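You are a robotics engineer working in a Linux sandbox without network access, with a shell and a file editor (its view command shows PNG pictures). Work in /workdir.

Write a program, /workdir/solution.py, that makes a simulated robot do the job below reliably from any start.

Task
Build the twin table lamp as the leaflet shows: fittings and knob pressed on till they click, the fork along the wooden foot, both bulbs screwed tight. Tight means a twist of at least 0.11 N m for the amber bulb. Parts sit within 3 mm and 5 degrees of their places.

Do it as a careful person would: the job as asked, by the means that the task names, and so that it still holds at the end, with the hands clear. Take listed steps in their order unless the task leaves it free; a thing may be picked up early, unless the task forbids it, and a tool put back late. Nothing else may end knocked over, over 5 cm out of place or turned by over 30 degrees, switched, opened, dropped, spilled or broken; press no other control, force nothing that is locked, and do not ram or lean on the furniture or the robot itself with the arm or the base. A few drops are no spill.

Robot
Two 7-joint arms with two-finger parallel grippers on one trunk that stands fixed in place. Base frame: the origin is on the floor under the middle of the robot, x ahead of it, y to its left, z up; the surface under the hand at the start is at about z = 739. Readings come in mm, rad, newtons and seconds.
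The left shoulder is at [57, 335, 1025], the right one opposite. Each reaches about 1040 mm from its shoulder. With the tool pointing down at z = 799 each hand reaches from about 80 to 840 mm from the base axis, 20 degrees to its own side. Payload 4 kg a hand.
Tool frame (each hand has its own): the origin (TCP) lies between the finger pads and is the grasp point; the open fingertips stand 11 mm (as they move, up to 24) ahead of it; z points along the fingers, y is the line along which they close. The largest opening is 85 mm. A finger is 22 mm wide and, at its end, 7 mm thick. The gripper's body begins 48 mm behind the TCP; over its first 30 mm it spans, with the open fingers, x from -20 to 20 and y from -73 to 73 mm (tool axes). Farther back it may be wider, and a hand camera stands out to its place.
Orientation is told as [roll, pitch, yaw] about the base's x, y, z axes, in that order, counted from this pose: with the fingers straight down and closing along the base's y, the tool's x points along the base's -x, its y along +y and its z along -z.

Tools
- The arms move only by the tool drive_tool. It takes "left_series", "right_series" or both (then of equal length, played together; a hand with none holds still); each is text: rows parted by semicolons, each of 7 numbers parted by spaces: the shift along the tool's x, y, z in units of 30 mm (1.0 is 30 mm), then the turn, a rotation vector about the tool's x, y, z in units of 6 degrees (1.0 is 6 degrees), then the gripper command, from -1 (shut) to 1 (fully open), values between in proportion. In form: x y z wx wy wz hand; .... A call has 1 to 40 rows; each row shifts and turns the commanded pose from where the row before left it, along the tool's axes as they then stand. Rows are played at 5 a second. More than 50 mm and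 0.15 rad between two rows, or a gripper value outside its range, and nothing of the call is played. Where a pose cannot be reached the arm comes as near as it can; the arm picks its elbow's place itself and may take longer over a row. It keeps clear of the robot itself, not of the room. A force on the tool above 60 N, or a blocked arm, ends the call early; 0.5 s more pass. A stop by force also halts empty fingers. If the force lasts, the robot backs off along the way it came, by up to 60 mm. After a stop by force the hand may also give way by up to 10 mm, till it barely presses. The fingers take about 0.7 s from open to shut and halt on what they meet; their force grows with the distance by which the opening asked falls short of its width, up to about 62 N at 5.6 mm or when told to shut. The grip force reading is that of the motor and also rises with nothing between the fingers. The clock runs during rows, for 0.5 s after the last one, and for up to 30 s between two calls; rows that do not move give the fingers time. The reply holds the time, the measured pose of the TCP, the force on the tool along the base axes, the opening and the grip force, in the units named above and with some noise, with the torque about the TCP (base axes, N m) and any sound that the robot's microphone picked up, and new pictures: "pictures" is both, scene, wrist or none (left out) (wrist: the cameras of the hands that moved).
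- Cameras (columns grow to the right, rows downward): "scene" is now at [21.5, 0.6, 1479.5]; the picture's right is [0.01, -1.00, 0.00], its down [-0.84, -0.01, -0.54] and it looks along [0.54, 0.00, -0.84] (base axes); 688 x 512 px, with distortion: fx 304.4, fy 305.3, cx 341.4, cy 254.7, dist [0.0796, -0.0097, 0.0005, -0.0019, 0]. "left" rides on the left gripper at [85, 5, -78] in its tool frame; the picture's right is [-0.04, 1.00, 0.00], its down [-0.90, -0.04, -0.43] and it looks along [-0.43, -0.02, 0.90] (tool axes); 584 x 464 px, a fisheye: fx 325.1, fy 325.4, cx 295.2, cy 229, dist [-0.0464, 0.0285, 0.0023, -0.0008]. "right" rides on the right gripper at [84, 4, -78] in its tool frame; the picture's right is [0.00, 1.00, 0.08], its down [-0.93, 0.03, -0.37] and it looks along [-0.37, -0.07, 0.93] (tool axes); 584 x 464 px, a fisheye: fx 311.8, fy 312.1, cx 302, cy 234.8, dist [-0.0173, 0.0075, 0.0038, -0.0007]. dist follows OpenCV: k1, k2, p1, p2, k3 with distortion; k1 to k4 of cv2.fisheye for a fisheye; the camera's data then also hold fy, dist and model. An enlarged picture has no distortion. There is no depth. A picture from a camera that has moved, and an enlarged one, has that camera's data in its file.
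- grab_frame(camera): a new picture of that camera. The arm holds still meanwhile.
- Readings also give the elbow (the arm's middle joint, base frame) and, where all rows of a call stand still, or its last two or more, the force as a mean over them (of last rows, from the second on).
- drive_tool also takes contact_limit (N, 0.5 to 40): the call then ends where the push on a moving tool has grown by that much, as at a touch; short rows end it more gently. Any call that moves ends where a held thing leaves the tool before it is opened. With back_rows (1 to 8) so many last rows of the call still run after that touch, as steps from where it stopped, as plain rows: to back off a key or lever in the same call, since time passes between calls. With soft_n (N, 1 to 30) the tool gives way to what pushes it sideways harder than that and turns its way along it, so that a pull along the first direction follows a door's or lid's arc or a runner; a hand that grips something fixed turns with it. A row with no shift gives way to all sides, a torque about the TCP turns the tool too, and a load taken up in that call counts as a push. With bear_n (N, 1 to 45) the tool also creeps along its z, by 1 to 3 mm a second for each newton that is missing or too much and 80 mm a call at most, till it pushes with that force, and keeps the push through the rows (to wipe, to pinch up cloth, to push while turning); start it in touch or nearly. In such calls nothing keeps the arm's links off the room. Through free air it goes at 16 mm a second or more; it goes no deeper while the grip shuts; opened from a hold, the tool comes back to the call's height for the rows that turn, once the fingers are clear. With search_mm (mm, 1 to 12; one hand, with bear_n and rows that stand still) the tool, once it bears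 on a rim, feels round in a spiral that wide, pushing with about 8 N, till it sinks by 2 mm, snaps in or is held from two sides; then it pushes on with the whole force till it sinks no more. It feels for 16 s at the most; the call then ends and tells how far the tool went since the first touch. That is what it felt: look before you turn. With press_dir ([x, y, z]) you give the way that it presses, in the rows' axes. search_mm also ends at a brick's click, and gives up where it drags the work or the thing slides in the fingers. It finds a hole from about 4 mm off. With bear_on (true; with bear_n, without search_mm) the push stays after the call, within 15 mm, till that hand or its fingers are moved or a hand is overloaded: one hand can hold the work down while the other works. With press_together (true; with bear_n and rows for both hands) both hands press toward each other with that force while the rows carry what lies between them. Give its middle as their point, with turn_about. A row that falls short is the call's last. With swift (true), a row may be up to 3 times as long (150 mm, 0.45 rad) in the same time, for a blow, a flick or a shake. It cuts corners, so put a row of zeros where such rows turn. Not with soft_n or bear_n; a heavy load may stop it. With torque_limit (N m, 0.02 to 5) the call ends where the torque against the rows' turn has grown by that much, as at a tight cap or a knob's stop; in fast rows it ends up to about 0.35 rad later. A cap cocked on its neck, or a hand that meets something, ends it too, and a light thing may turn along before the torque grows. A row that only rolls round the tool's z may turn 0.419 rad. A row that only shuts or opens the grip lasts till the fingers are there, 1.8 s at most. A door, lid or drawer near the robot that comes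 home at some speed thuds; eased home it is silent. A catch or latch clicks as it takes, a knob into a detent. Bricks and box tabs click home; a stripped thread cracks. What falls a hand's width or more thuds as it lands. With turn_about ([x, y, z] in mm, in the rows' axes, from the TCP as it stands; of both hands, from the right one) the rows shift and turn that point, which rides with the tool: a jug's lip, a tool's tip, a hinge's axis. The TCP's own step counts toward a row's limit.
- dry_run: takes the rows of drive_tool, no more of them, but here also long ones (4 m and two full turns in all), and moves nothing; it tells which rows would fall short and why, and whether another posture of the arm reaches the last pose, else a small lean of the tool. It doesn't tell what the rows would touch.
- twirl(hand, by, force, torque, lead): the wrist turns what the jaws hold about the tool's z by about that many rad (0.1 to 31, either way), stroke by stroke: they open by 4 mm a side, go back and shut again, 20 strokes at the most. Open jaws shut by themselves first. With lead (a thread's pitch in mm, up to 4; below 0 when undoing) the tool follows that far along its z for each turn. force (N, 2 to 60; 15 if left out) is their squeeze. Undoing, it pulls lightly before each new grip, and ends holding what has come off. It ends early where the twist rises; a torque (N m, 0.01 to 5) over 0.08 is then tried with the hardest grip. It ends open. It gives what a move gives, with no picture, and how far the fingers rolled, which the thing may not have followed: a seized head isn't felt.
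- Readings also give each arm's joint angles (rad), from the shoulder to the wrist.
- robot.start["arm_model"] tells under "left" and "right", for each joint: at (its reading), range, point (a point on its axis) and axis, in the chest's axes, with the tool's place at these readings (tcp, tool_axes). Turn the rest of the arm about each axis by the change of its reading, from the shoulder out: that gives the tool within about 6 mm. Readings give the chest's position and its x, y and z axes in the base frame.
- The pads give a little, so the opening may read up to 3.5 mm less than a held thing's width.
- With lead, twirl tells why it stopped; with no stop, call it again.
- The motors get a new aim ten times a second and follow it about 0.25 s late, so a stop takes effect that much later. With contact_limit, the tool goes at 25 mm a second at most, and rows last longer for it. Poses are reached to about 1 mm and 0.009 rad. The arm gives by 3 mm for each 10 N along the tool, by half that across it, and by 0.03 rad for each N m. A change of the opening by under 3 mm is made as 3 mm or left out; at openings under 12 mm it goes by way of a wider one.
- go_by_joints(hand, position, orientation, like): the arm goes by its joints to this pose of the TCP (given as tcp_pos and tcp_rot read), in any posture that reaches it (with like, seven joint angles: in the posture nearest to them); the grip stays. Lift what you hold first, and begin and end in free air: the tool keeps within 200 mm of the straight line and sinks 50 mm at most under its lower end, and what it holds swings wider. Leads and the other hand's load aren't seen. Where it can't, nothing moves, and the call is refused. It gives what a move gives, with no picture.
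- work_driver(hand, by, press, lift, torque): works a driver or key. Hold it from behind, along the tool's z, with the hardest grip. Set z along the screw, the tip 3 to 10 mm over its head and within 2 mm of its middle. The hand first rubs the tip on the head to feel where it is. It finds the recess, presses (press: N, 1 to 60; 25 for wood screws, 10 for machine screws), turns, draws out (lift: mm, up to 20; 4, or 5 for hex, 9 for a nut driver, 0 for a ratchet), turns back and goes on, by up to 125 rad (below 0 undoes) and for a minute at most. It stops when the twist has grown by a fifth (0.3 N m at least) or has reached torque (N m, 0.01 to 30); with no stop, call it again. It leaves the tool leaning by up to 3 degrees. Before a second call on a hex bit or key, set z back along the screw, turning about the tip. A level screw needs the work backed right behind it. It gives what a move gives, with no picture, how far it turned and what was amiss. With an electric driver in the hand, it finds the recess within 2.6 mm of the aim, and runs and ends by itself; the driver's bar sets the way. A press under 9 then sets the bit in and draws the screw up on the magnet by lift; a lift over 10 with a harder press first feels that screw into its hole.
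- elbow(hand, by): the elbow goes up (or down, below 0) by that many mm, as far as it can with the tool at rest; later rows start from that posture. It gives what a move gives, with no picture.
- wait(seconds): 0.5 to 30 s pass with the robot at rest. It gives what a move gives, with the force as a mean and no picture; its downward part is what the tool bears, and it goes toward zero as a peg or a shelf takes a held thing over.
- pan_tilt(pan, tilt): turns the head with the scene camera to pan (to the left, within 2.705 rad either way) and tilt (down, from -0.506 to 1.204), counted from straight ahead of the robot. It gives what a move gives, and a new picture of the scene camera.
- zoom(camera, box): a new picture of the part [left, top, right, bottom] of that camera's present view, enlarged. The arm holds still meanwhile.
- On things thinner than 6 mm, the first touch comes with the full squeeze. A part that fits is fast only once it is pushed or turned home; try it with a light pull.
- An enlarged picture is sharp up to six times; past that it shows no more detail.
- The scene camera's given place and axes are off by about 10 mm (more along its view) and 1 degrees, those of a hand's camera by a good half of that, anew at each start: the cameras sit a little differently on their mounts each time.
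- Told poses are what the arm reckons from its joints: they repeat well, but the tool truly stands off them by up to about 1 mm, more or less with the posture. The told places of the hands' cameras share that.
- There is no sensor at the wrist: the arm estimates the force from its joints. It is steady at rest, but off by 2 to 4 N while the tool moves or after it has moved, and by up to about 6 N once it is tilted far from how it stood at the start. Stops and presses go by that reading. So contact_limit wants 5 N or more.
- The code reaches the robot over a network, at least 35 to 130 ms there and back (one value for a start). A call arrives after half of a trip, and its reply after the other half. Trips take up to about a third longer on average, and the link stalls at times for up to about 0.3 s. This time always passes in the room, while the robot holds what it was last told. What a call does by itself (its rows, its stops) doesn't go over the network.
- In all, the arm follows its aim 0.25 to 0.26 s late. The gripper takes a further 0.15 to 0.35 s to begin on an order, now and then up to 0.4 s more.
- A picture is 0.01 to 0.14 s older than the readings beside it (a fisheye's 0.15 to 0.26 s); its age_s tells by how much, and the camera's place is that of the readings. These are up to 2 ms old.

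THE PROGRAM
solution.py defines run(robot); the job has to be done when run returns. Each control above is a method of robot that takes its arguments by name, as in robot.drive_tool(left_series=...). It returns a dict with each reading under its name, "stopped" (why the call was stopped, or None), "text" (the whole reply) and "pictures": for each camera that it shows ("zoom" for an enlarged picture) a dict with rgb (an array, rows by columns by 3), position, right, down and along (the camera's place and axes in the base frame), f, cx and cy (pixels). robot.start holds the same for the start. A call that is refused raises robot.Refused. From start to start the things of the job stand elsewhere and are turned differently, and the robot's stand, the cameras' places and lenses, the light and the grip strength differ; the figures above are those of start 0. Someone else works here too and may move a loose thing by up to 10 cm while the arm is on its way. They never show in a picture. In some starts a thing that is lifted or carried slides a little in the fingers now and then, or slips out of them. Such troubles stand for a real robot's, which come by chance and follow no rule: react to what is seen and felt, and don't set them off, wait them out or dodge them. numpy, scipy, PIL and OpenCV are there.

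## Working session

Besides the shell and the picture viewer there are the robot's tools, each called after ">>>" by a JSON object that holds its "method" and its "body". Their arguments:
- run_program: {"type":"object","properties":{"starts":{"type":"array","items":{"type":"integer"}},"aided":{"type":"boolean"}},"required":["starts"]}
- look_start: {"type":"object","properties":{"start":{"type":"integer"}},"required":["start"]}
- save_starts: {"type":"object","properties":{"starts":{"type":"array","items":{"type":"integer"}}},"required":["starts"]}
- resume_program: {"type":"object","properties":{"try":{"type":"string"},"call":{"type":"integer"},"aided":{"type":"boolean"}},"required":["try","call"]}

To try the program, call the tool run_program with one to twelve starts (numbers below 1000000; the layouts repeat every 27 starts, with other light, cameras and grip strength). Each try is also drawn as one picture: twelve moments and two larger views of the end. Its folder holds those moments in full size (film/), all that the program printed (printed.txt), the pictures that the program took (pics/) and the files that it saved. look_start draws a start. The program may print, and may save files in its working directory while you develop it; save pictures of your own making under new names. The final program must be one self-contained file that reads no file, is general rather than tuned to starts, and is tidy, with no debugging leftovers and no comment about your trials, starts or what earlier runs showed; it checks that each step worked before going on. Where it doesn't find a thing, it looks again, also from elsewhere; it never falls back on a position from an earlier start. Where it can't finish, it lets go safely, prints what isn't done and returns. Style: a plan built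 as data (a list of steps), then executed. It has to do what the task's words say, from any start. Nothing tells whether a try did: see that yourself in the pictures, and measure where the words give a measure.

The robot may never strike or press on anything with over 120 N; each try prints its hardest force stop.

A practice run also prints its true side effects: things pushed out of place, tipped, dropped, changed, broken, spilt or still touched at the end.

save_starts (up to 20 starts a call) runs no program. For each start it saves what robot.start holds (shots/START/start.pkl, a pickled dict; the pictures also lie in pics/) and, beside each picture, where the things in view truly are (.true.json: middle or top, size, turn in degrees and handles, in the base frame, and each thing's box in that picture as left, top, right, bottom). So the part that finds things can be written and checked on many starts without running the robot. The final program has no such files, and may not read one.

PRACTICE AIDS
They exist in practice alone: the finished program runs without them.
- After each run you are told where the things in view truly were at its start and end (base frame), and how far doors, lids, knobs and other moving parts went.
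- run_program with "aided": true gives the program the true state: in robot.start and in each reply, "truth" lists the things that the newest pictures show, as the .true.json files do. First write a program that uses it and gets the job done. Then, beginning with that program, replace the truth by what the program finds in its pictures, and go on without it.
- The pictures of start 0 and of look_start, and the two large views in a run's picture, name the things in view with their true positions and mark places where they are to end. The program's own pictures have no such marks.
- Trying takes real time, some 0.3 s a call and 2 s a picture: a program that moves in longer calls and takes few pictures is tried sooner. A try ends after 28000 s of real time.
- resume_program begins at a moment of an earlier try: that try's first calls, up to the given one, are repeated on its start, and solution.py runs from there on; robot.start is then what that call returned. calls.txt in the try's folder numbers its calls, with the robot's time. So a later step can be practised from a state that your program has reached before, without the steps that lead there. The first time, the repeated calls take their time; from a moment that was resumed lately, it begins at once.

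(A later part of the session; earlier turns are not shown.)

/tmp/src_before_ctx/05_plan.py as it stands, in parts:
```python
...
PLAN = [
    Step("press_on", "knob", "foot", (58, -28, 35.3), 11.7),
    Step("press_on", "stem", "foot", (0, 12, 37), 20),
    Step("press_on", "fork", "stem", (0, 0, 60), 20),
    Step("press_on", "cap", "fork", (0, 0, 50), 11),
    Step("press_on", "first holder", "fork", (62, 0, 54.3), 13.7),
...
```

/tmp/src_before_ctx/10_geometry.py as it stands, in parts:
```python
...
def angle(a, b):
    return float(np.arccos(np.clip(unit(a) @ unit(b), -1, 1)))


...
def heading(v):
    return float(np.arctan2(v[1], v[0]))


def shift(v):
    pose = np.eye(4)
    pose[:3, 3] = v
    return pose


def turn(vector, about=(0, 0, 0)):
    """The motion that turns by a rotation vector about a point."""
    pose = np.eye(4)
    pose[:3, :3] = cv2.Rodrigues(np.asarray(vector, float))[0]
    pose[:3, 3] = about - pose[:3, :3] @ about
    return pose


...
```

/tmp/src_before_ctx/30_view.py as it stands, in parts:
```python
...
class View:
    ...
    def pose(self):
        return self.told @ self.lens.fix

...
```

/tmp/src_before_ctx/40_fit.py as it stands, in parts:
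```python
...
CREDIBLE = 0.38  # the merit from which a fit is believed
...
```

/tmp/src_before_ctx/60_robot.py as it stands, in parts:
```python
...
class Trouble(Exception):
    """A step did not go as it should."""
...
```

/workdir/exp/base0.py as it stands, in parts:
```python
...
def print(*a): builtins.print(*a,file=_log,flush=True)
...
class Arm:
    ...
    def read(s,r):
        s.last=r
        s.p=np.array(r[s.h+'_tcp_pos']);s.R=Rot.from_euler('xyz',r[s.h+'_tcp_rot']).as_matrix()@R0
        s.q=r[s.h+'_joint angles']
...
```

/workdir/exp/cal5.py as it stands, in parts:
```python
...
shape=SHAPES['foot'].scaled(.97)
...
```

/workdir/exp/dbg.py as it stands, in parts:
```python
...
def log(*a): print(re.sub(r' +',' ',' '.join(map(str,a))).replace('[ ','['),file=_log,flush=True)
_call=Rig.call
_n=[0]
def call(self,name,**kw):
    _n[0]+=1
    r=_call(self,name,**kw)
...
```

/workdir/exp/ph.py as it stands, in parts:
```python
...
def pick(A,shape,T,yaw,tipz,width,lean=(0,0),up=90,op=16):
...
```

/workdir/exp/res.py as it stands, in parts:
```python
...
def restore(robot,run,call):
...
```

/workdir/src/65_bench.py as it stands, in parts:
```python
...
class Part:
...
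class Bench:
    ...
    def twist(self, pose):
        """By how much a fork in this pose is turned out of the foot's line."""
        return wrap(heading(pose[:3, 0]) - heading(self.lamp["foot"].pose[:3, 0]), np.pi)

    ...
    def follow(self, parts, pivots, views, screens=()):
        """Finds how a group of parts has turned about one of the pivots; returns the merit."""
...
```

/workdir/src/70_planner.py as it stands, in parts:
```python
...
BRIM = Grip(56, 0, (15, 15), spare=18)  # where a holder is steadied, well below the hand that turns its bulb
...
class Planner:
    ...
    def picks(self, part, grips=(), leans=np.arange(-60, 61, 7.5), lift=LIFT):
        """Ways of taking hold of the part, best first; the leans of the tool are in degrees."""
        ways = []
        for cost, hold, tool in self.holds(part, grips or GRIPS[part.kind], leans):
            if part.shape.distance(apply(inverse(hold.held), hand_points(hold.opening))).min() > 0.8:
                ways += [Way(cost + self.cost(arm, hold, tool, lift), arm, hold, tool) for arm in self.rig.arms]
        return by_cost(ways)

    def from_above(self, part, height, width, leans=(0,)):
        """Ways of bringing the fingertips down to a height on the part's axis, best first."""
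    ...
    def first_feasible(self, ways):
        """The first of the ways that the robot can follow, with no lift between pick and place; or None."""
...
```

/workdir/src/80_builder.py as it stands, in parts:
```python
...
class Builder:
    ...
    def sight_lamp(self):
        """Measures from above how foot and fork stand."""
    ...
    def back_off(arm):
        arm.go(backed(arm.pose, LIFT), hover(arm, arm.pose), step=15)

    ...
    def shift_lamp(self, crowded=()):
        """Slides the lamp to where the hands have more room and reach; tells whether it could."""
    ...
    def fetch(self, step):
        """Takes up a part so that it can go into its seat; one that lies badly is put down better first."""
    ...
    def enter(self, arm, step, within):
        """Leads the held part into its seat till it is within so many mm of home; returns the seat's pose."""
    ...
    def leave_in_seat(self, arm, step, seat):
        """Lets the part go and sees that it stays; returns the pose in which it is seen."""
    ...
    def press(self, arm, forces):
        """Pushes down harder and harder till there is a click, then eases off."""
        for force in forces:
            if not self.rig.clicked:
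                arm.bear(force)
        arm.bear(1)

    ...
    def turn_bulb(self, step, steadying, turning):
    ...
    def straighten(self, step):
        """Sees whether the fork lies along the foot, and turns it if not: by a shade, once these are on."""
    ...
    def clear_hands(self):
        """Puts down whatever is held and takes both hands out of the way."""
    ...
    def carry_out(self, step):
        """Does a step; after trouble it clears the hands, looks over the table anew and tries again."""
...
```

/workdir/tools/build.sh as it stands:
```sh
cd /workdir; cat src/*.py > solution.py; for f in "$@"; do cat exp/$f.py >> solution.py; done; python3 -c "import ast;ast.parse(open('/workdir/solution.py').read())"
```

```bash
cd /workdir; python - <<'EOF'
import glob,re,numpy as np
from collections import defaultdict
R=defaultdict(list)
for run in sorted(glob.glob('runs/02[3-8]*_*')+glob.glob('runs/03*_*')+glob.glob('runs/04[0-4]*_*')):
    try: t=open(run+'/log.txt').read()
    except: continue
    for blk in t.split('STEP ')[1:]:
        if not blk.startswith('press_on'): continue
        kind=blk.split(' call')[0].split()[-1]
        L=[l for l in blk.split('\n') if l.startswith(' #') and 'gap 0.0' in l]
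        ix=[i for i,l in enumerate(L) if "'bear_n': 1}" in l]
        if not ix or ix[0]+1>=len(L): continue
        i=ix[0];P=lambda l:np.array(re.search(r"t \S+ \[([^]]*)\]",l)[1].split(),float)
        lean=np.linalg.norm((P(L[i+1])-P(L[i]))[:2])/62
        fs=[m[1] for l in L[:i] for m in [re.search(r"'bear_n': (\d+)",l)] if m]
        f='54' if fs[-2:]==['45','45'] else fs[-1]
        if not any('snap' in l for l in L[:i+1]): f='X'
        R[kind,lean>0.09].append(f+(f"({run[5:8]}/{run.split('start')[1]})" if f in('X','54') else ''))
for k in sorted(R): print(k,*sorted(R[k]))
EOF
```

```text
('cap', np.False_) 25 25 25 25 25 25 35 35 35 35 35 35 X(043/42)
('cap', np.True_) X(040/17)
('fork', np.False_) 25 25 25 25 35 35 35 35 35 35 35 35 35 35 35 35 35 35 45 45 45 X(036/112)
('fork', np.True_) 25 35
('holder', np.False_) 25 25 25 25 25 25 25 25 25 35 35 35 35 35 35 35 35 35 35 35 35 35 35 35 35 35 35 35 35 35 35 35 35 35 35 35 35 35 35 35 35 35 35 35 54(042/42) X(036/112)
('holder', np.True_) 25 35 35 X(044/22) X(044/23)
('knob', np.False_) 25 25 25 25 25 35 35 35 35 35 35 35 35 35 35 35 35 35 35 35 35 35 45 45 45 45 45 45 45 45 45 45
('stem', np.False_) 25 25 25 25 25 35 35 35 35 35 35 35 35 35 35 35 35 35 35 35 35 35 35 35 35 45 45 45 54(023/60) 54(044/20) X(036/112) X(037/112) X(038/112) X(044/23)
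('stem', np.True_) 25 54(042/44) 54(042/71)
```

```bash
cd /workdir && grep -l "fit sight foot" runs/*/log.txt; for s in 042_start44 042_start71 042_start41 042_start42 044_start19; do echo $s; grep -E "STEP|contact_limit': 25|fit follow" runs/$s/log.txt | grep -B1 -A2 "limit': 25" | cut -c1-100 | grep -v '^--' | head -9; done; sed -n '/def fetch/,/^    # ---- fitting/p' src/80_builder.py | head -3; cat exp/sim.py
```

```text
runs/027_start34/log.txt
runs/028_start83/log.txt
runs/037_start112/log.txt
runs/040_start15/log.txt
runs/042_start41/log.txt
runs/042_start42/log.txt
runs/042_start44/log.txt
runs/042_start71/log.txt
runs/044_start19/log.txt
042_start44
STEP screw_in first bulb call 294 cpu 105
 #325 r {'contact_limit': 25} t 629.0 [660.5 17.9 794.5] F [-0.2 0.1 -13.1] gap 25.0 J [1. 1. 0.5 1.
 #326 r {'contact_limit': 25} t 634.7 [629.8 70.9 804.5] F [-0.7 -1.6 -13.1] gap 25.0 J [1.1 1. 0.5 
 #327 r {'contact_limit': 25} t 636.5 [630.9 69.5 794.5] F [-1. -0.3 -12.2] gap 25.0 J [1.1 1. 0.5 1
fit follow ? [333] d [0.6 0.1 0. ] rot [0. 0. -0.1] m 0.84
fit follow ? [333] d [1.4 -1. 0. ] rot [0. 0. 0.1] m 0.82
042_start71
STEP screw_in first bulb call 253 cpu 103
 #284 r {'contact_limit': 25} t 543.3 [661.1 16.1 794.7] F [1.8 -1.8 -7.1] gap 24.8 J [0.8 1. 0.1 1.
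 #285 r {'contact_limit': 25} t 548.6 [639.9 78. 803.8] F [2.2 -0.8 -7.5] gap 24.8 J [0.9 1. 0. 1.3 
 #286 r {'contact_limit': 25} t 550.3 [640. 77.7 794.8] F [0.6 1.2 -5.6] gap 24.8 J [0.9 1. 0. 1.3 1
fit follow ? [292] d [0.4 -0. 0. ] rot [0. 0. -0.4] m 0.78
fit follow ? [292] d [0.1 -1.6 0. ] rot [0. 0. 0.1] m 0.76
 #352 r {'contact_limit': 25} t 681.5 [641.9 75.2 795.2] F [1.3 1. -7.7] gap 24.8 J [1.2 1.1 0.6 1.3
 #353 r {'contact_limit': 25} t 686.8 [582.6 66.8 803.1] F [2.4 0.6 -8.2] gap 24.8 J [1.3 1. 0.7 1.5
 #354 r {'contact_limit': 25} t 688.3 [582.6 66.5 795.8] F [2.7 0.3 -7.9] gap 24.8 J [1.3 1. 0.7 1.5
042_start41
STEP screw_in first bulb call 255 cpu 79
 #270 l {'contact_limit': 25} t 502.7 [652.7 -113.4 807.1] F [-0.6 -1.8 -10.9] gap 25.6 J [1.2 1.2 0
 #271 l {'contact_limit': 25} t 508.0 [600.9 -76. 815.4] F [0.5 -1.1 -9.2] gap 25.6 J [1.4 1.1 0.9 1
 #272 l {'contact_limit': 25} t 509.6 [602. -75. 806.6] F [0.1 -1.5 -7.7] gap 25.6 J [1.3 1.1 0.9 1.
fit follow ? [278] d [0.6 0. 0. ] rot [0. 0. -0.] m 0.77
fit follow ? [278] d [0.1 -0.2 0. ] rot [0. 0. 0.4] m 0.80
 #293 l {'contact_limit': 25} t 563.3 [604.7 -74.1 807.6] F [-0.6 -1.5 -10.4] gap 25.6 J [1.4 1.1 0.
 #294 l {'contact_limit': 25} t 568.7 [542.4 -54.8 813.3] F [1.4 -2. -10.1] gap 25.6 J [1.5 1. 0.9 1
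 #295 l {'contact_limit': 25} t 570.2 [543. -54.5 806.2] F [-0.3 -1.4 -7.4] gap 25.6 J [1.5 1. 0.9 1
042_start42
STEP screw_in second bulb call 368 cpu 97
 #385 r {'contact_limit': 25} t 801.0 [577.2 88.7 810.9] F [-2.6 2.4 -8.2] gap 26.2 J [1.2 1. 0.4 1.
 #386 r {'contact_limit': 25} t 806.1 [517. 70.3 819.6] F [-1.9 1.3 -7.2] gap 26.2 J [1.3 0.9 0.5 1.
 #387 r {'contact_limit': 25} t 807.7 [516.4 69.8 810.8] F [-2.2 1.2 -8.2] gap 26.2 J [1.3 0.9 0.5 1
fit follow ? [393] d [0.6 0. 0. ] rot [0. 0. -0.3] m 0.77
fit follow ? [393] d [0.3 -0.2 0. ] rot [0. 0. -0.4] m 0.83
044_start19
STEP screw_in first bulb call 266 cpu 107
 #281 l {'contact_limit': 25} t 536.1 [580.8 -25.3 801.6] F [0. 0.6 -11.7] gap 25.6 J [1.2 0.9 0.4 1
 #282 l {'contact_limit': 25} t 541.5 [540.3 26.3 807.6] F [-1.1 1.3 -11.3] gap 25.6 J [1.3 0.9 0.6 
 #283 l {'contact_limit': 25} t 543.0 [541.6 24.6 800.1] F [-0.8 0.5 -9.8] gap 25.6 J [1.3 0.9 0.6 1
fit follow ? [289] d [-0.1 -0.3 0. ] rot [0. 0. -0.1] m 0.81
fit follow ? [289] d [0.7 -0. 0. ] rot [0. 0. -0.] m 0.79
    def fetch(self, step):
        """Takes up a part so that it can go into its seat; one that lies badly is put down better first."""
        for bearable in (14, 25, np.inf, np.inf, np.inf):
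# offline planning simulator: perfect execution and sight
exec(open('/workdir/tools/dev.py').read());exec(open('/workdir/tools/off.py').read())
def drive(s,poses,**o):
    setpose(s,poses[-1])
    if o.get('bear_n',0)>30: s.rig.clicked=True
    s.rig.readings[s.hand+'_finger_gap']=s.asked_gap or getattr(s,'w',0)
    return {'stopped':'touch' if o.get('contact_limit')==6 or o.get('contact_limit')==8 and s.asked_gap==0 and not s.hold else None}
Arm.drive=drive;Arm.untwist=Arm.unwind=lambda s:None
Arm.twirl=lambda s,by,f,t:(13.3*(t<.1),True)
Builder.sight=lambda s,a,p,g:g;Builder.sight_load=lambda s,a:0;Builder.sight_seat=lambda s,a,st,v:s.bench.seat(st);Bench.in_seat=lambda s,st,seat,v:(seat,1)
Arm.look=Builder.watch_lamp=lambda *a:None;Bench.follow_lamp=lambda *a:True
OUT=[];_take=Builder.take
def take(s,way):
    way.arm.w=way.hold.width;f=sys._getframe(1).f_code.co_name
    OUT.append({'shift_lamp':'SHIFT'+way.hold.part.kind,'take_up':'','turn_bulb':'st'}.get(f,f)+f'{way.cost:.0f}');_take(s,way)
Builder.take=take
def perturb(B,rng):
    for p in [B.lamp['foot']]+B.loose:
        for _ in range(20):
            q=shift(rng.uniform(0,100)*ring(np.array(rng.uniform(0,7))))@turn(Z*(rng.uniform(-.4,.4) if p.kind=='foot' else rng.uniform(0,7)),p.middle)@p.pose
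            pts=apply(q,p.shape.skin(5)[0])
            if p.kind!='fork' and B.room(pts,p).min()>12 and pts[:,0].mean()<815 and pts[:,0].min()>270: p.pose=q;break
def tumble(B,rng):
    for p in B.loose:
        for _ in range(40):
            tilt=rng.choice(table_tilts(p.kind)[p.kind!='bulb':]);q=shift(p.middle+rng.uniform(0,120)*ring(np.array(rng.uniform(0,7))))@turn(Z*rng.uniform(0,7))@turn(X*np.radians(tilt))@shift(-p.shape.middle)
            q=B.at_rest(p,q);pts=apply(q,p.shape.skin(5)[0])
            if B.room(pts,p).min()>5 and pts[:,0].mean()<800 and pts[:,0].min()>270: p.pose=q;break
RUNS={k:f'runs/040_start{k}' for k in (12,15,17)}
for arg in sys.argv[1:]:
    k,seed=map(int,arg.split(':'));t0=time.time()
    rig,B,P=offline(RUNS.get(k,f'runs/013_start{k}'));b=Builder.__new__(Builder);b.rig,b.bench,b.planner=rig,B,P;OUT.clear()
    if seed: (perturb if seed>0 else tumble)(B,np.random.default_rng(abs(seed)*100+k))
    f=B.lamp['foot'];OUT.append(str([*f.middle[:2].round().astype(int).tolist(),round(np.degrees(heading(f.pose[:3,0])))]))
    for st in PLAN:
        rig.clicked=False;b.tight=False;OUT.append('|'+st.kind[:2]+''.join(f'@{p.tilt:.0f}' for p in B.loose if seed<0 and p.kind==st.kind))
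        if os.environ.get('ONLY') and st.kind not in os.environ['ONLY']:
            if st.kind=='shade': break
            p=[p for p in B.loose if p.kind==st.kind][0];B.loose.remove(p);p.pose=B.seat(st);B.lamp[st.name]=p;OUT.pop();continue
        try: getattr(b,st.action)(st)
        except Trouble as t: OUT.append(f'TROUBLE {t} '+str([p.middle.round()[:2] for p in B.loose if p.kind==st.kind]))
        else: continue
        p=[p for p in B.loose if p.kind==st.kind]
        for a in rig.arms: a.hold=None;setpose(a,a.parking)
        if st.name not in B.lamp: B.loose.remove(p[0]);p[0].pose=B.seat(st);B.lamp[st.name]=p[0]
    print(arg,*OUT,B.lamp['foot'].middle[:2].round(),f'{time.time()-t0:.0f}s',flush=True)
```

```bash
cd /workdir && cp -r src /tmp/src_044 && python tools/sub.py <<'EOF'
@@@ src/80_builder.py
<<<<
    def press_on(self, step, other_end=False):
....
    def take_off(self, step):
====
    def press_on(self, step, flips=2):
        """Presses a part into its seat till it clicks: as it is held, and if need be with the shut fingertips."""
        if step.kind == "cap" and step.name in self.bench.lamp and not self.rig.clicked:
            self.take_off(step)
        if step.name not in self.bench.lamp:
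            self.within_reach(self.planner.pressing, step)
            arm, self.rig.clicked = self.fetch(step), False
            seat = self.enter(arm, step, step.depth * self.bench.scale - 3)
            self.press(arm, (14, 22))
            self.leave_in_seat(arm, step, seat)
        part = self.bench.lamp[step.name]
        if not self.rig.clicked:
            if step.kind == "fork" and abs(self.bench.twist(part.pose)) > np.radians(1.5):
                self.straighten(step)
            self.press_with_fingertips(step)
        part.pose[2, 3] = self.bench.seat(step)[2, 3]
        if not self.rig.clicked and step.kind == "stem" and flips:  # its two ends look alike
            part.pose = turn(X * np.pi, part.middle) @ part.pose
            self.bench.loose.append(self.bench.lamp.pop(step.name))
            self.press_on(step, flips - 1)
        elif not self.rig.clicked:
            self.doubts.append(f"the {step.name} sits home, but no click was heard")

>>>>
<<<<
    def press_with_fingertips(self, step):
....
    def come_down(self, way, guide, gap, beyond=0):
====
    def press_with_fingertips(self, step):
        """Bears squarely on the part; only if that is out of reach, at a lean, which tends to cock it."""
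        part = self.bench.lamp[step.name]
        for _ in range(2):
            way = self.within_reach(self.planner.pressing, step) or self.planner.pressing(step, (0.08, 0.15, 0.3))
            if not way:
                raise Trouble(f"no hand can press on the {step.name}")
            home = self.bench.seat(step)[2, 3]
            if not self.come_down(way, part, gap=0, beyond=10 + part.pose[2, 3] - home):
                raise Trouble(f"the fingers did not meet the {step.name}")
            self.press(way.arm, (25, 35, 45, 54))
            proud = (way.arm.pose @ way.hold.held)[2, 3] - home
            self.back_off(way.arm)
            if self.rig.clicked:
                return
            self.planner.missed.append(way.pick)
        if not -4 < proud < 2 + PAD_HALF_WIDTH * angle(way.pick[:3, 2], -Z):
            raise Trouble(f"the {step.name} has not clicked home")

>>>>
<<<<
            self.ways_to_turn(step)
            arm = self.fetch(step)
....
        if not self.tight:
            raise Trouble(f"the {step.name} does not get tight")
====
            self.within_reach(self.planner.turning, step)
            arm = self.fetch(step)
            self.leave_in_seat(arm, step, self.enter(arm, step, 11 * self.bench.scale))
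        if not self.tight:
            ways = self.within_reach(self.planner.turning, step)
            if not ways:
                raise Trouble(f"the two hands cannot get at the {step.name}")
            self.turn_bulb(step, *ways)
            self.sight_lamp()
>>>>
<<<<
    def ways_to_turn(self, step):
....
    @staticmethod
    def run_down(arm):
====
>>>>
<<<<
    def make_room(self):
====
    def within_reach(self, find_way, step):
        """The way that is found for the step once the lamp has been slid as near as it takes, or None."""
        for _ in range(8):
            self.clear_hands()
            way = find_way(step)
            if way or not (self.shift_lamp() or self.make_room()):
                return way
        return None

    def make_room(self):
>>>>
<<<<
        for offset in (Z * lift, Z * lift + by, by):
====
        for offset in (Z * lift, Z * lift + by, by - Z * lift / 2):
>>>>
<<<<
        if self.bench.crown:
            self.sight_lamp()
        return True
====
        self.sight_lamp()
        return True
>>>>
<<<<
        middle = self.bench.lamp["fork"].middle
====
        middle = self.bench.lamp.get("fork", self.bench.lamp["foot"]).middle
>>>>
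@@@ src/65_bench.py
<<<<
        """Finds how fork and foot have turned about the stem or a holder; tells whether both were found."""
        crown, stem = self.crown, self.lamp["stem"]
====
        """Finds how fork and foot have turned about the stem or a holder; tells whether they were found."""
        if not self.crown:
            return self.follow(list(self.lamp.values()), [self.lamp["foot"]], views) > CREDIBLE
        crown, stem = self.crown, self.lamp["stem"]
>>>>
<<<<
    def in_seat(self, step, seat, views):
====
    def fitted(self, step):
        """The step's part as it stands in the lamp, or as it will before it is quite home."""
        return self.lamp.get(step.name) or Part(step.kind, self.shapes[step.kind], shift(Z * 8) @ self.seat(step))

    def in_seat(self, step, seat, views):
>>>>
@@@ src/70_planner.py
<<<<
    def slides(self, by):
====
    def pressing(self, step, leans=(0,)):
        """How the shut fingertips can bear on the step's part, or None."""
        part = self.bench.fitted(step)
        return self.first_feasible(self.from_above(part, part.shape.top, 0, leans))

    def turning(self, step):
        """How one hand can steady the holder from the side, camera down, while the other turns the bulb; or None."""
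        turns = self.from_above(self.bench.fitted(step), NECK * self.bench.scale, 40)
        pinches = [way for way in self.picks(self.bench.lamp[step.onto], [BRIM], (-70, 70)) if way.pick[2, 0] < 0]
        pairs = [(self.first_feasible([way for way in pinches if way.arm is arm]),
                  self.first_feasible([way for way in turns if way.arm is not arm])) for arm in self.rig.arms]
        return min(filter(all, pairs), key=lambda pair: pair[0].cost + pair[1].cost, default=None)

    def slides(self, by):
>>>>
<<<<
PAD_DEPTH, PAD_HALF_WIDTH = 8.5, 11.0  # the pinch point lies this far from a pad's end and from its sides
====
NECK = 28.0                             # the height on a bulb down to which the turning fingers reach
PAD_DEPTH, PAD_HALF_WIDTH = 8.5, 11.0   # the pinch point lies this far from a pad's end and from its sides
>>>>
@@@ src/80_builder.py
<<<<
NECK = 28.0              # the height on a bulb down to which the turning fingers reach
====
>>>>
EOF
sed -n '/^ATTEMPTS/,/^SNUG/p' src/80_builder.py; sed -n '/def screw_in/,/def run_down/p' src/80_builder.py; sed -i "s|^RUNS=.*|RUNS={**{k:f'runs/040_start{k}' for k in (12,15,17)},14:'runs/042_start41',**{k:f'runs/044_start{k}' for k in range(18,24)}}|" exp/sim.py; cat tools/off.py; head -12 tools/dev.py; sh tools/build.sh
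(OMP_NUM_THREADS=1 timeout 560 python exp/sim.py 17:0 23:0 > /tmp/a.txt 2>&1 & OMP_NUM_THREADS=1 timeout 560 python exp/sim.py 14:0 22:0 20:0 > /tmp/b.txt 2>&1; wait); cat /tmp/a.txt /tmp/b.txt | tail -20
```

```text
ATTEMPTS = 8

THREAD = (11.0, 21.0)    # a bulb is home after a turn that lies between these
SNUG, TIGHT = 0.06, 0.3  # twists in N m; the job asks for 0.11, and the arm feels them only roughly
    def screw_in(self, step):
        """Stands a bulb in its socket and turns it tight, while the other hand keeps the holder from turning along."""
        if step.name not in self.bench.lamp:
            self.within_reach(self.planner.turning, step)
            arm = self.fetch(step)
            self.leave_in_seat(arm, step, self.enter(arm, step, 11 * self.bench.scale))
        if not self.tight:
            ways = self.within_reach(self.planner.turning, step)
            if not ways:
                raise Trouble(f"the two hands cannot get at the {step.name}")
            self.turn_bulb(step, *ways)
            self.sight_lamp()
        if not self.tight:
            raise Trouble(f"the {step.name} does not get tight")

    def turn_bulb(self, step, steadying, turning):
        arm, bulb = turning.arm, turning.hold.part
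        self.take(steadying)
        if self.come_down(turning, self.bench.lamp[step.onto], turning.hold.opening):
            raise Trouble(f"the fingers met something on their way to the {step.name}")
        self.tight = self.run_down(arm) and self.tighten(arm)
        bulb.pose = self.bench.seat(step)
        arm.open_to(turning.hold.opening)
        self.back_off(arm)
        arm.unwind()

    @staticmethod
    def run_down(arm):
# offline bench / planner from a run's pickles (exec after dev.py)
import glob
class FakeRobot:
    class Refused(Exception): pass
    def __init__(s,n): s.start=pickle.load(open(f'/workdir/shots/{n%27 if n%27<12 else 0}/start.pkl','rb'))
    def pan_tilt(s,**k): return {'text':'','pictures':s.start['pictures']}
    def dry_run(s,**k): return {'text':'every row is in reach'}
def offline(run,which=0,upto=None):
    rig=Rig(FakeRobot(int(run.split('start')[1])))
    b=pickle.load(open(sorted(glob.glob(run+'/bench*.pkl'))[which],'rb'))
    B=Bench(b['lamp']['foot'][1],b['scale']);B.table=b['table']
    B.lamp={k:Part(kind,B.shapes[kind],p) for k,(kind,p) in b['lamp'].items()}
    B.loose=[Part(kind,B.shapes[kind],p) for kind,p in b['loose']]
    B.corner=np.array([200,-700,B.table+2.5]);B.heights=b['heights']*5.
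    free=(np.arange(64)+0.5)*5>B.heights[...,None]
    B.clutter=(ndimage.distance_transform_edt(free).astype(np.float32)-0.5)*5
    for a in rig.arms: setpose(a,a.parking)
    return rig,B,Planner(rig,B)
def setpose(a,p):
    a.rig.readings[a.hand+'_tcp_pos']=p[:3,3];a.rig.readings[a.hand+'_tcp_rot']=Rotation.from_matrix((p@DOWN)[:3,:3]).as_euler('xyz')
def tool_at(run,n): return pickle.load(open(f'{run}/v{n:03d}.pkl','rb'))['tool']
def at_call(run,n):
    """bench as at call n, with the hold of the last sight_load if that was picture n"""
    k=sum(int(f[-7:-4])<=n for f in glob.glob(run+'/bench*.pkl'))-1
    rig,B,P=offline(run,k);V=[pickle.load(open(f,'rb')) for f in sorted(glob.glob(run+'/v*.pkl')) if int(f[-7:-4])<=n]
    d=[v for v in V if v['camera']=='scene'][-1];B.lamp={k:Part(kind,B.shapes[kind],p) for k,(kind,p) in d['lamp'].items()}
    F=[f for f in pickle.load(open(run+'/fits.pkl','rb'))[1] if f[2] and f[2][-1]<=n]
    for f in F:
        if f[0]=='sight': B.loose=[p for p in B.loose if p.kind!=f[1] or length((p.pose-f[4])[:3,3])>15]
    a=rig.arms[V[-1]['camera']=='right'];setpose(a,V[-1]['tool']);a.lens.fix=V[-1]['fix']
    a.told_mount=inverse(V[-1]['tool'])@told_pose(V[-1]) if 0 else a.told_mount
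    f=[f for f in F if f[0]=='sight_load'][-1]
    if f[2][-1]==n: a.hold=Hold(Part(f[1],B.shapes[f[1]],f[4]),inverse(a.pose)@f[4],V[-1]['gap'])
    b=Builder.__new__(Builder);b.rig,b.bench,b.planner=rig,B,P
    return b,a
import glob,pickle,sys,os,time
import numpy as np
from PIL import Image
np.set_printoptions(precision=2,suppress=True,linewidth=200)
for f in sorted(glob.glob('/workdir/src/*.py')): exec(compile(open(f).read(),f,'exec'))
def load(path,lens,screens=()):
    d=pickle.load(open(path+'.pkl','rb')); d['rgb']=np.array(Image.open(path+'.png').convert('RGB'))
    v=View(d,lens,screens); v.d=d; v.name=path.split('/')[-1]; return v
def overlay(v,items,k=1,crop=None):
    im=cv2.resize(v.rgb,None,fx=k,fy=k,interpolation=cv2.INTER_CUBIC)
    for i,(s,T) in enumerate(items):
        p=seen_outline(s,T,v,items[:i]+items[i+1:])[0]
17:0 [658, 18, -87] |kn 1 |st 1 |fo 7 |ca SHIFTfoot14 1 |ho SHIFTfoot14 1 |ho 0 |bu 4 st5 |bu 12 4 st7 |sh 1 |sh 2 |fo [588.  68.] 98s
23:0 [587, -7, -177] |kn 2 |st 0 |fo 7 |ca 1 |ho 0 |ho 1 |bu 4 st4 |bu SHIFTfoot15 4 st5 |sh 0 |sh 1 |fo [527.  -7.] 68s
14:0 [651, -115, -84] |kn 3 |st 0 |fo 8 |ca 1 |ho 1 |ho 2 |bu SHIFTfoot14 SHIFTfoot15 4 st4 |bu 4 st4 |sh 2 |sh 1 |fo [551. -35.] 61s
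22:0 [591, 21, -5] |kn 1 |st 0 |fo 7 |ca 1 |ho 1 |ho 0 |bu 4 st6 |bu 5 st4 |sh 2 |sh 3 |fo [591.  21.] 62s
20:0 [612, -120, -108] |kn 1 |st 0 |fo 7 |ca 2 |ho 0 |ho 1 |bu 5 st8 |bu 5 st5 |sh 0 |sh 1 |fo [ 612. -120.] 55s
```

```bash
cd /workdir && python - <<'EOF'
s=open('src/80_builder.py').read()
s=s.replace("ATTEMPTS = 8\n\nTHREAD","ATTEMPTS = 8\nTHREAD")
open('src/80_builder.py','w').write(s)
EOF
grep -E "^ #(10[7-9]|11[0-2]|24[2-9]|25[0-9]|26[01]|199|20[0-2]) " runs/044_start23/log.txt | sed -E 's/J \[[^]]*\]//' | grep -v dry_run | cut -c1-150; grep -h "left the tool" runs/0[2-4]*/log.txt | wc -l; grep -l "left the tool" runs/0[2-4]*/log.txt; cat > exp/e19.py <<'EOF'

def run(robot):
    b=restore(robot,'042_start44',99);B=b.bench;b.watchful=True
    def tr(s):
        r=robot.grab_frame(camera='scene');f=B.lamp['foot']
        print(s,[(t['centre'],t['turn'] if 'turn' in t else t) for t in r['truth'] if 'foot' in t['name']],f.middle,np.degrees(heading(f.pose[:3,0])))
    print(b.shift_lamp());b.clear_hands();tr('shifted')
    print(b.carry_out(PLAN[1]))
    print(b.shift_lamp());b.clear_hands();tr('shifted')
    print(b.carry_out(PLAN[2]));b.clear_hands()
EOF
sh tools/build.sh dbg res e19
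```

```text
 #107 l {'contact_limit': 8} t 242.7 [605.9 251.8 825.8] F [-0.7 0.5 -0.4] gap 30.8  
 #108 l t 244.5 [605.8 251.8 825.8] F [-0.6 0.4 -0.1] gap 18.6  
 #109 l t 246.5 [606. 252. 858.2] F [-0.3 0.2 -1.3] gap 18.6  
 #112 l t 250.1 [580.7 189.9 940.7] F [-1.3 0.7 -1.7] gap 0.0  stopped in row 10 (left hand): the held thing left the tool ['heard: thud']
 #201 l t 454.6 [518. 34.8 909.8] F [-1.3 0.7 -0.9] gap 18.2  
 #243 l t 557.6 [385.5 90.3 888.7] F [-1.5 1.7 0.2] gap 18.2  
 #245 l {'contact_limit': 12} t 560.9 [385.6 90.7 847.5] F [-1.8 2.1 0.4] gap 18.2  
 #247 l {'contact_limit': 12} t 563.9 [384.1 89.6 807.3] F [-1.3 0.9 -0.8] gap 18.2  
 #248 l {'contact_limit': 5} t 567.5 [384.5 89.3 775. ] F [-2. 1.8 0.6] gap 18.2  stopped in row 15 (left hand): TOUCH 
 #249 l t 569.2 [384.5 89.3 775. ] F [-2. 1.7 0.2] gap 31.2  
 #250 l t 571.8 [393.8 53.2 824.3] F [-2.1 2.4 0.4] gap 31.2  
 #251 l t 577.2 [470.7 560.4 1018.9] F [-1.5 0.3 -1.6] gap 31.2  
 #255 l t 583.9 [365.3 160.3 833.9] F [-0.6 -0.1 -1.7] gap 31.2  
 #257 l t 585.5 [366.2 149.2 807.3] F [-0.2 0.5 -3.2] gap 31.2  
 #259 l {'contact_limit': 8} t 589.0 [369.2 137.3 778.2] F [-0.2 0.2 -2.7] gap 31.2  
 #260 l t 590.6 [369.3 137.2 778.3] F [0.8 0.3 -3.1] gap 18.6  
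 #261 l t 592.4 [370.2 137.6 809.7] F [0.1 -0.2 -3.1] gap 0.0  stopped in row 7 (left hand): the held thing left the tool 
5
runs/034_start190/log.txt
runs/036_start117/log.txt
runs/036_start118/log.txt
runs/044_start23/log.txt
```

>>> {"method": "resume_program", "body": {"try": "042_start44", "call": 99, "aided": true}}

```text
start 44: the program ran to its end; ended at 452 s after 124 calls; force stops 0; side effects: none; picture: runs/047_start44/film.png
truly, at the start (base frame, mm): wooden lamp foot middle [658.0, 18.0, 761.0], turned -87.0 degrees; drilled pipe shade middle [548.0, 236.0, 767.0], turned -77.0 degrees; drilled pipe shade middle [785.0, -91.0, 767.0], turned 117.0 degrees; black dimmer knob middle [646.0, 152.0, 743.0], turned 64.0 degrees; white stem pipe middle [634.0, 242.0, 772.0], turned -126.0 degrees; grey pipe fork middle [738.0, 239.0, 779.0], turned 22.0 degrees; red end cap middle [368.0, 86.0, 744.0], turned 167.0 degrees; black lamp holder middle [459.0, -95.0, 757.0], turned -51.0 degrees; amber bulb middle [786.0, -210.0, 748.0], turned -5.0 degrees; black lamp holder middle [484.0, 78.0, 757.0], turned -171.0 degrees; amber bulb middle [569.0, -50.0, 748.0], turned -38.0 degrees; blue gland nut middle [508.0, 360.0, 758.0], turned -95.0 degrees; white cable gland middle [556.0, 356.0, 754.0], turned -95.0 degrees; opal bulb middle [607.0, 351.0, 765.0], turned -95.0 degrees; drilled parts block middle [556.0, 356.0, 746.0], turned -95.0 degrees; four-hole block middle [646.0, -175.0, 744.0], turned -67.0 degrees
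truly, at the end (base frame, mm): wooden lamp foot middle [569.0, 66.0, 761.0], turned -87.0 degrees; drilled pipe shade middle [548.0, 236.0, 767.0], turned -77.0 degrees; drilled pipe shade middle [785.0, -91.0, 767.0], turned 117.0 degrees; black dimmer knob middle [545.0, 11.0, 775.0], turned 34.0 degrees; white stem pipe middle [580.0, 67.0, 806.0], turned -140.0 degrees; grey pipe fork middle [580.0, 67.0, 857.0], turned -87.0 degrees; red end cap middle [368.0, 86.0, 744.0], turned 167.0 degrees; black lamp holder middle [459.0, -95.0, 757.0], turned -51.0 degrees; amber bulb middle [786.0, -210.0, 748.0], turned -5.0 degrees; black lamp holder middle [484.0, 78.0, 757.0], turned -171.0 degrees; amber bulb middle [569.0, -50.0, 748.0], turned -38.0 degrees; cream lamp holder middle [501.0, 432.0, 753.0], turned -73.0 degrees; slim shade jar middle [699.0, 534.0, 778.0], turned -103.0 degrees; blue gland nut middle [508.0, 360.0, 758.0], turned -95.0 degrees; silver reflector cone middle [637.0, 460.0, 751.0], turned 100.0 degrees; white cable gland middle [556.0, 356.0, 754.0], turned -95.0 degrees
True
shifted [([629.0, 67.0, 761.0], {'name': 'wooden lamp foot', 'centre': [629.0, 67.0, 761.0], 'size': [167.0, 102.0, 53.0], 'yaw': -87.0, 'tilt': 0, 'foot_top_z': [734.0, 787.0]})] [629.1  65.8 762.6] -87.13940371404752
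True
True
shifted [([569.0, 66.0, 761.0], {'name': 'wooden lamp foot', 'centre': [569.0, 66.0, 761.0], 'size': [167.0, 102.0, 53.0], 'yaw': -87.0, 'tilt': 0, 'foot_top_z': [734.0, 787.0]})] [568.6  65.1 762.6] -87.22505038487105
True
```

```bash
cd /workdir; sh tools/build.sh dbg
```

```text
(no output)
```

>>> {"method": "run_program", "body": {"starts": [24,25,26,49,50,98]}}

```text
start 24: the program ran to its end; ended at 1163 s after 466 calls; force stops 0; side effects: none; picture: runs/048_start24/film.png
truly, at the start (base frame, mm): wooden lamp foot middle [632.0, -27.0, 762.0], turned 81.0 degrees; drilled pipe shade middle [672.0, 122.0, 768.0], turned -89.0 degrees; drilled pipe shade middle [858.0, 156.0, 768.0], turned 115.0 degrees; black dimmer knob middle [474.0, -129.0, 744.0], turned -16.0 degrees; white stem pipe middle [525.0, 19.0, 772.0], turned -85.0 degrees; grey pipe fork middle [761.0, -22.0, 785.0], turned -99.0 degrees; red end cap middle [376.0, -66.0, 745.0], turned 93.0 degrees; black lamp holder middle [739.0, -205.0, 757.0], turned -124.0 degrees; amber bulb middle [456.0, 14.0, 749.0], turned 157.0 degrees; black lamp holder middle [731.0, -368.0, 757.0], turned -175.0 degrees; amber bulb middle [470.0, -226.0, 749.0], turned -44.0 degrees; four-hole block middle [601.0, -299.0, 745.0], turned 109.0 degrees; cream lamp holder middle [512.0, 341.0, 754.0], turned -126.0 degrees; blue gland nut middle [621.0, 204.0, 758.0], turned -52.0 degrees; silver reflector cone middle [598.0, 302.0, 752.0], turned 63.0 degrees; white cable gland middle [659.0, 233.0, 755.0], turned -52.0 degrees
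truly, at the end (base frame, mm): wooden lamp foot middle [632.0, -27.0, 762.0], turned 81.0 degrees; drilled pipe shade middle [631.0, 32.0, 924.0], turned -73.0 degrees; drilled pipe shade middle [612.0, -82.0, 923.0], turned 100.0 degrees; black dimmer knob middle [666.0, 22.0, 776.0], turned -1.0 degrees; white stem pipe middle [621.0, -25.0, 807.0], turned -82.0 degrees; grey pipe fork middle [621.0, -25.0, 857.0], turned -99.0 degrees; red end cap middle [621.0, -25.0, 881.0], turned 93.0 degrees; black lamp holder middle [612.0, -82.0, 897.0], turned -110.0 degrees; amber bulb middle [631.0, 31.0, 932.0], turned -43.0 degrees; black lamp holder middle [631.0, 31.0, 898.0], turned -143.0 degrees; amber bulb middle [612.0, -82.0, 932.0], turned -7.0 degrees; cream lamp holder middle [512.0, 341.0, 754.0], turned -126.0 degrees; black lamp body middle [758.0, 635.0, 791.0], turned -69.0 degrees; silver reflector cone middle [598.0, 302.0, 752.0], turned 63.0 degrees; four-hole block middle [601.0, -299.0, 745.0], turned 109.0 degrees; slim shade jar middle [772.0, 329.0, 784.0], turned -149.0 degrees
The lamp is built.

start 25: the program ran to its end; ended at 1127 s after 484 calls; force stops 0; side effects: none; picture: runs/048_start25/film.png
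truly, at the start (base frame, mm): wooden lamp foot middle [569.0, -14.0, 773.0], turned -95.0 degrees; drilled pipe shade middle [437.0, 221.0, 779.0], turned -93.0 degrees; drilled pipe shade middle [652.0, 248.0, 779.0], turned 58.0 degrees; black dimmer knob middle [453.0, -248.0, 754.0], turned 59.0 degrees; white stem pipe middle [535.0, 146.0, 784.0], turned -113.0 degrees; grey pipe fork middle [686.0, -15.0, 798.0], turned -13.0 degrees; red end cap middle [538.0, 206.0, 755.0], turned 50.0 degrees; black lamp holder middle [656.0, -286.0, 768.0], turned -157.0 degrees; amber bulb middle [673.0, 149.0, 759.0], turned 69.0 degrees; black lamp holder middle [382.0, -80.0, 768.0], turned 53.0 degrees; amber bulb middle [460.0, 117.0, 759.0], turned 42.0 degrees; blue gland nut middle [497.0, 322.0, 769.0], turned -89.0 degrees; opal bulb middle [604.0, 324.0, 777.0], turned -89.0 degrees; white cable gland middle [549.0, 323.0, 765.0], turned -89.0 degrees; cream lamp holder middle [466.0, 393.0, 764.0], turned -123.0 degrees; drilled parts block middle [549.0, 323.0, 756.0], turned -89.0 degrees
truly, at the end (base frame, mm): wooden lamp foot middle [568.0, -15.0, 773.0], turned -96.0 degrees; drilled pipe shade middle [574.0, -78.0, 947.0], turned -123.0 degrees; drilled pipe shade middle [586.0, 45.0, 947.0], turned -32.0 degrees; black dimmer knob middle [535.0, -70.0, 788.0], turned 74.0 degrees; white stem pipe middle [580.0, -16.0, 821.0], turned -113.0 degrees; grey pipe fork middle [580.0, -16.0, 875.0], turned -95.0 degrees; red end cap middle [580.0, -16.0, 901.0], turned 5.0 degrees; black lamp holder middle [586.0, 45.0, 919.0], turned -127.0 degrees; amber bulb middle [586.0, 45.0, 956.0], turned 68.0 degrees; black lamp holder middle [575.0,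 -78.0, 919.0], turned 37.0 degrees; amber bulb middle [574.0, -78.0, 956.0], turned 114.0 degrees; cream lamp holder middle [466.0, 393.0, 764.0], turned -123.0 degrees; slim shade jar middle [705.0, 472.0, 791.0], turned -80.0 degrees; black lamp body middle [667.0, 707.0, 805.0], turned -70.0 degrees; silver reflector cone middle [621.0, 404.0, 762.0], turned 66.0 degrees; blue gland nut middle [497.0, 322.0, 769.0], turned -89.0 degrees
The lamp is built.

start 26: the program ran to its end; ended at 1974 s after 854 calls; force stops 0; side effects: none; picture: runs/048_start26/film.png
truly, at the start (base frame, mm): wooden lamp foot middle [596.0, -122.0, 767.0], turned -99.0 degrees; drilled pipe shade middle [422.0, -7.0, 773.0], turned -70.0 degrees; drilled pipe shade middle [711.0, 100.0, 773.0], turned 110.0 degrees; black dimmer knob middle [692.0, -421.0, 748.0], turned 78.0 degrees; white stem pipe middle [506.0, 60.0, 777.0], turned -95.0 degrees; grey pipe fork middle [724.0, -36.0, 790.0], turned -98.0 degrees; red end cap middle [616.0, 127.0, 749.0], turned 88.0 degrees; black lamp holder middle [481.0, -313.0, 762.0], turned 73.0 degrees; amber bulb middle [727.0, -179.0, 753.0], turned -21.0 degrees; black lamp holder middle [460.0, -162.0, 762.0], turned -121.0 degrees; amber bulb middle [694.0, -316.0, 753.0], turned 122.0 degrees; blue gland nut middle [614.0, 202.0, 763.0], turned -88.0 degrees; white cable gland middle [662.0, 204.0, 759.0], turned -88.0 degrees; drilled parts block middle [662.0, 204.0, 751.0], turned -88.0 degrees; opal bulb middle [714.0, 205.0, 771.0], turned -88.0 degrees; four-hole block middle [613.0, -301.0, 749.0], turned -96.0 degrees
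truly, at the end (base frame, mm): wooden lamp foot middle [596.0, -122.0, 767.0], turned -99.0 degrees; drilled pipe shade middle [422.0, -7.0, 773.0], turned -70.0 degrees; drilled pipe shade middle [711.0, 100.0, 773.0], turned 110.0 degrees; black dimmer knob middle [561.0, -172.0, 781.0], turned 108.0 degrees; white stem pipe middle [607.0, -124.0, 812.0], turned -125.0 degrees; grey pipe fork middle [607.0, -124.0, 863.0], turned -99.0 degrees; red end cap middle [607.0, -124.0, 888.0], turned 103.0 degrees; black lamp holder middle [597.0, -182.0, 905.0], turned 88.0 degrees; amber bulb middle [597.0, -183.0, 940.0], turned 177.0 degrees; black lamp holder middle [616.0, -67.0, 905.0], turned -120.0 degrees; amber bulb middle [701.0, -316.0, 753.0], turned 122.0 degrees; cream lamp holder middle [565.0, 320.0, 759.0], turned -98.0 degrees; four-hole block middle [620.0, -301.0, 749.0], turned -95.0 degrees; black lamp body middle [823.0, 564.0, 797.0], turned -97.0 degrees; silver reflector cone middle [665.0, 285.0, 756.0], turned 89.0 degrees; slim shade jar middle [789.0, 337.0, 787.0], turned -74.0 degrees
second bulb: the fingers met something on their way to the bulb
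second bulb: the fingers met something on their way to the bulb
second bulb: the fingers met something on their way to the bulb
second bulb: the fingers met something on their way to the bulb
second bulb: the fingers met something on their way to the bulb
second bulb: the fingers met something on their way to the bulb
second bulb: the fingers met something on their way to the bulb
second bulb: no bulb is to be seen
Not done: screw_in second bulb; set_on first shade; set_on second shade; straighten fork

start 49: the program ran to its end; ended at 1061 s after 454 calls; force stops 0; side effects: none; picture: runs/048_start49/film.png
truly, at the start (base frame, mm): wooden lamp foot middle [591.0, 21.0, 763.0], turned -5.0 degrees; drilled pipe shade middle [585.0, 219.0, 769.0], turned 110.0 degrees; drilled pipe shade middle [741.0, 302.0, 769.0], turned -97.0 degrees; black dimmer knob middle [472.0, 189.0, 745.0], turned 51.0 degrees; white stem pipe middle [567.0, 128.0, 773.0], turned -71.0 degrees; grey pipe fork middle [734.0, 84.0, 786.0], turned -79.0 degrees; red end cap middle [652.0, 295.0, 746.0], turned 8.0 degrees; black lamp holder middle [436.0, -34.0, 758.0], turned -143.0 degrees; amber bulb middle [756.0, -53.0, 750.0], turned 83.0 degrees; black lamp holder middle [503.0, -186.0, 758.0], turned -82.0 degrees; amber bulb middle [712.0, -219.0, 750.0], turned 1.0 degrees; four-hole block middle [635.0, -127.0, 745.0], turned -83.0 degrees; blue gland nut middle [523.0, 278.0, 759.0], turned -31.0 degrees; white cable gland middle [548.0, 319.0, 756.0], turned -31.0 degrees; opal bulb middle [574.0, 363.0, 767.0], turned -31.0 degrees; cream lamp holder middle [481.0, 380.0, 755.0], turned -34.0 degrees
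truly, at the end (base frame, mm): wooden lamp foot middle [591.0, 21.0, 763.0], turned -5.0 degrees; drilled pipe shade middle [649.0, 28.0, 925.0], turned 79.0 degrees; drilled pipe shade middle [535.0, 37.0, 925.0], turned -52.0 degrees; black dimmer knob middle [643.0, -9.0, 777.0], turned 38.0 degrees; white stem pipe middle [592.0, 32.0, 808.0], turned -86.0 degrees; grey pipe fork middle [592.0, 32.0, 858.0], turned -5.0 degrees; red end cap middle [592.0, 32.0, 883.0], turned 67.0 degrees; black lamp holder middle [649.0, 28.0, 899.0], turned -127.0 degrees; amber bulb middle [649.0, 28.0, 934.0], turned -18.0 degrees; black lamp holder middle [534.0, 37.0, 899.0], turned -52.0 degrees; amber bulb middle [534.0, 37.0, 934.0], turned 108.0 degrees; cream lamp holder middle [481.0, 380.0, 755.0], turned -34.0 degrees; silver reflector cone middle [611.0, 468.0, 751.0], turned 75.0 degrees; slim shade jar middle [698.0, 583.0, 784.0], turned -63.0 degrees; opal bulb middle [574.0, 363.0, 767.0], turned -31.0 degrees; white cable gland middle [548.0, 319.0, 756.0], turned -31.0 degrees
The lamp is built.

start 50: the program ran to its end; ended at 1259 s after 508 calls; force stops 0; side effects: none; picture: runs/048_start50/film.png
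truly, at the start (base frame, mm): wooden lamp foot middle [587.0, -8.0, 777.0], turned -177.0 degrees; drilled pipe shade middle [572.0, 96.0, 783.0], turned -89.0 degrees; drilled pipe shade middle [701.0, 292.0, 783.0], turned 16.0 degrees; black dimmer knob middle [777.0, -83.0, 758.0], turned 57.0 degrees; white stem pipe middle [607.0, 251.0, 787.0], turned -74.0 degrees; grey pipe fork middle [758.0, 165.0, 801.0], turned -94.0 degrees; red end cap middle [540.0, 269.0, 759.0], turned -147.0 degrees; black lamp holder middle [507.0, -172.0, 772.0], turned 94.0 degrees; amber bulb middle [733.0, 12.0, 763.0], turned -90.0 degrees; black lamp holder middle [431.0, -183.0, 772.0], turned -172.0 degrees; amber bulb middle [741.0, -252.0, 763.0], turned -33.0 degrees; four-hole block middle [658.0, -132.0, 759.0], turned -84.0 degrees; blue gland nut middle [570.0, 349.0, 773.0], turned -60.0 degrees; cream lamp holder middle [489.0, 418.0, 768.0], turned -40.0 degrees; white cable gland middle [613.0, 373.0, 769.0], turned -60.0 degrees; drilled parts block middle [613.0, 373.0, 761.0], turned -60.0 degrees
truly, at the end (base frame, mm): wooden lamp foot middle [527.0, -7.0, 777.0], turned -177.0 degrees; drilled pipe shade middle [468.0, -20.0, 943.0], turned -103.0 degrees; drilled pipe shade middle [586.0, -15.0, 943.0], turned -104.0 degrees; black dimmer knob middle [470.0, 17.0, 791.0], turned 72.0 degrees; white stem pipe middle [527.0, -18.0, 823.0], turned -91.0 degrees; grey pipe fork middle [527.0, -18.0, 875.0], turned -177.0 degrees; red end cap middle [527.0, -18.0, 900.0], turned 168.0 degrees; black lamp holder middle [468.0, -21.0, 917.0], turned 110.0 degrees; amber bulb middle [586.0, -15.0, 952.0], turned -142.0 degrees; black lamp holder middle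 [586.0, -15.0, 917.0], turned -112.0 degrees; amber bulb middle [468.0, -21.0, 952.0], turned 125.0 degrees; cream lamp holder middle [489.0, 418.0, 768.0], turned -40.0 degrees; silver reflector cone middle [598.0, 465.0, 765.0], turned 53.0 degrees; slim shade jar middle [700.0, 556.0, 792.0], turned -118.0 degrees; blue gland nut middle [570.0, 349.0, 773.0], turned -60.0 degrees; opal bulb middle [658.0, 399.0, 781.0], turned -60.0 degrees
The lamp is built.

start 98: the program ran to its end; ended at 1183 s after 497 calls; force stops 0; side effects: none; picture: runs/048_start98/film.png
truly, at the start (base frame, mm): wooden lamp foot middle [658.0, 18.0, 761.0], turned -87.0 degrees; drilled pipe shade middle [548.0, 236.0, 767.0], turned -77.0 degrees; drilled pipe shade middle [785.0, -91.0, 767.0], turned 117.0 degrees; black dimmer knob middle [646.0, 152.0, 743.0], turned 64.0 degrees; white stem pipe middle [634.0, 242.0, 772.0], turned -126.0 degrees; grey pipe fork middle [738.0, 239.0, 779.0], turned 22.0 degrees; red end cap middle [368.0, 86.0, 744.0], turned 167.0 degrees; black lamp holder middle [459.0, -95.0, 757.0], turned -51.0 degrees; amber bulb middle [785.0, -211.0, 748.0], turned -5.0 degrees; black lamp holder middle [484.0, 78.0, 757.0], turned -171.0 degrees; amber bulb middle [569.0, -50.0, 748.0], turned -38.0 degrees; blue gland nut middle [508.0, 360.0, 758.0], turned -95.0 degrees; opal bulb middle [607.0, 351.0, 765.0], turned -95.0 degrees; white cable gland middle [556.0, 356.0, 754.0], turned -95.0 degrees; drilled parts block middle [556.0, 356.0, 746.0], turned -95.0 degrees; cream lamp holder middle [501.0, 432.0, 753.0], turned -73.0 degrees
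truly, at the end (base frame, mm): wooden lamp foot middle [628.0, 68.0, 761.0], turned -87.0 degrees; drilled pipe shade middle [642.0, 11.0, 924.0], turned -92.0 degrees; drilled pipe shade middle [637.0, 126.0, 924.0], turned 147.0 degrees; black dimmer knob middle [605.0, 13.0, 775.0], turned 34.0 degrees; white stem pipe middle [640.0, 69.0, 806.0], turned -140.0 degrees; grey pipe fork middle [640.0, 69.0, 857.0], turned -87.0 degrees; red end cap middle [640.0, 69.0, 881.0], turned -118.0 degrees; black lamp holder middle [637.0, 126.0, 898.0], turned -21.0 degrees; amber bulb middle [642.0, 11.0, 933.0], turned -19.0 degrees; black lamp holder middle [642.0, 11.0, 898.0], turned -172.0 degrees; amber bulb middle [636.0, 126.0, 932.0], turned 71.0 degrees; cream lamp holder middle [501.0, 432.0, 753.0], turned -73.0 degrees; slim shade jar middle [699.0, 534.0, 778.0], turned -103.0 degrees; blue gland nut middle [508.0, 360.0, 758.0], turned -95.0 degrees; silver reflector cone middle [637.0, 460.0, 751.0], turned 100.0 degrees; white cable gland middle [556.0, 356.0, 754.0], turned -95.0 degrees
The lamp is built.
```

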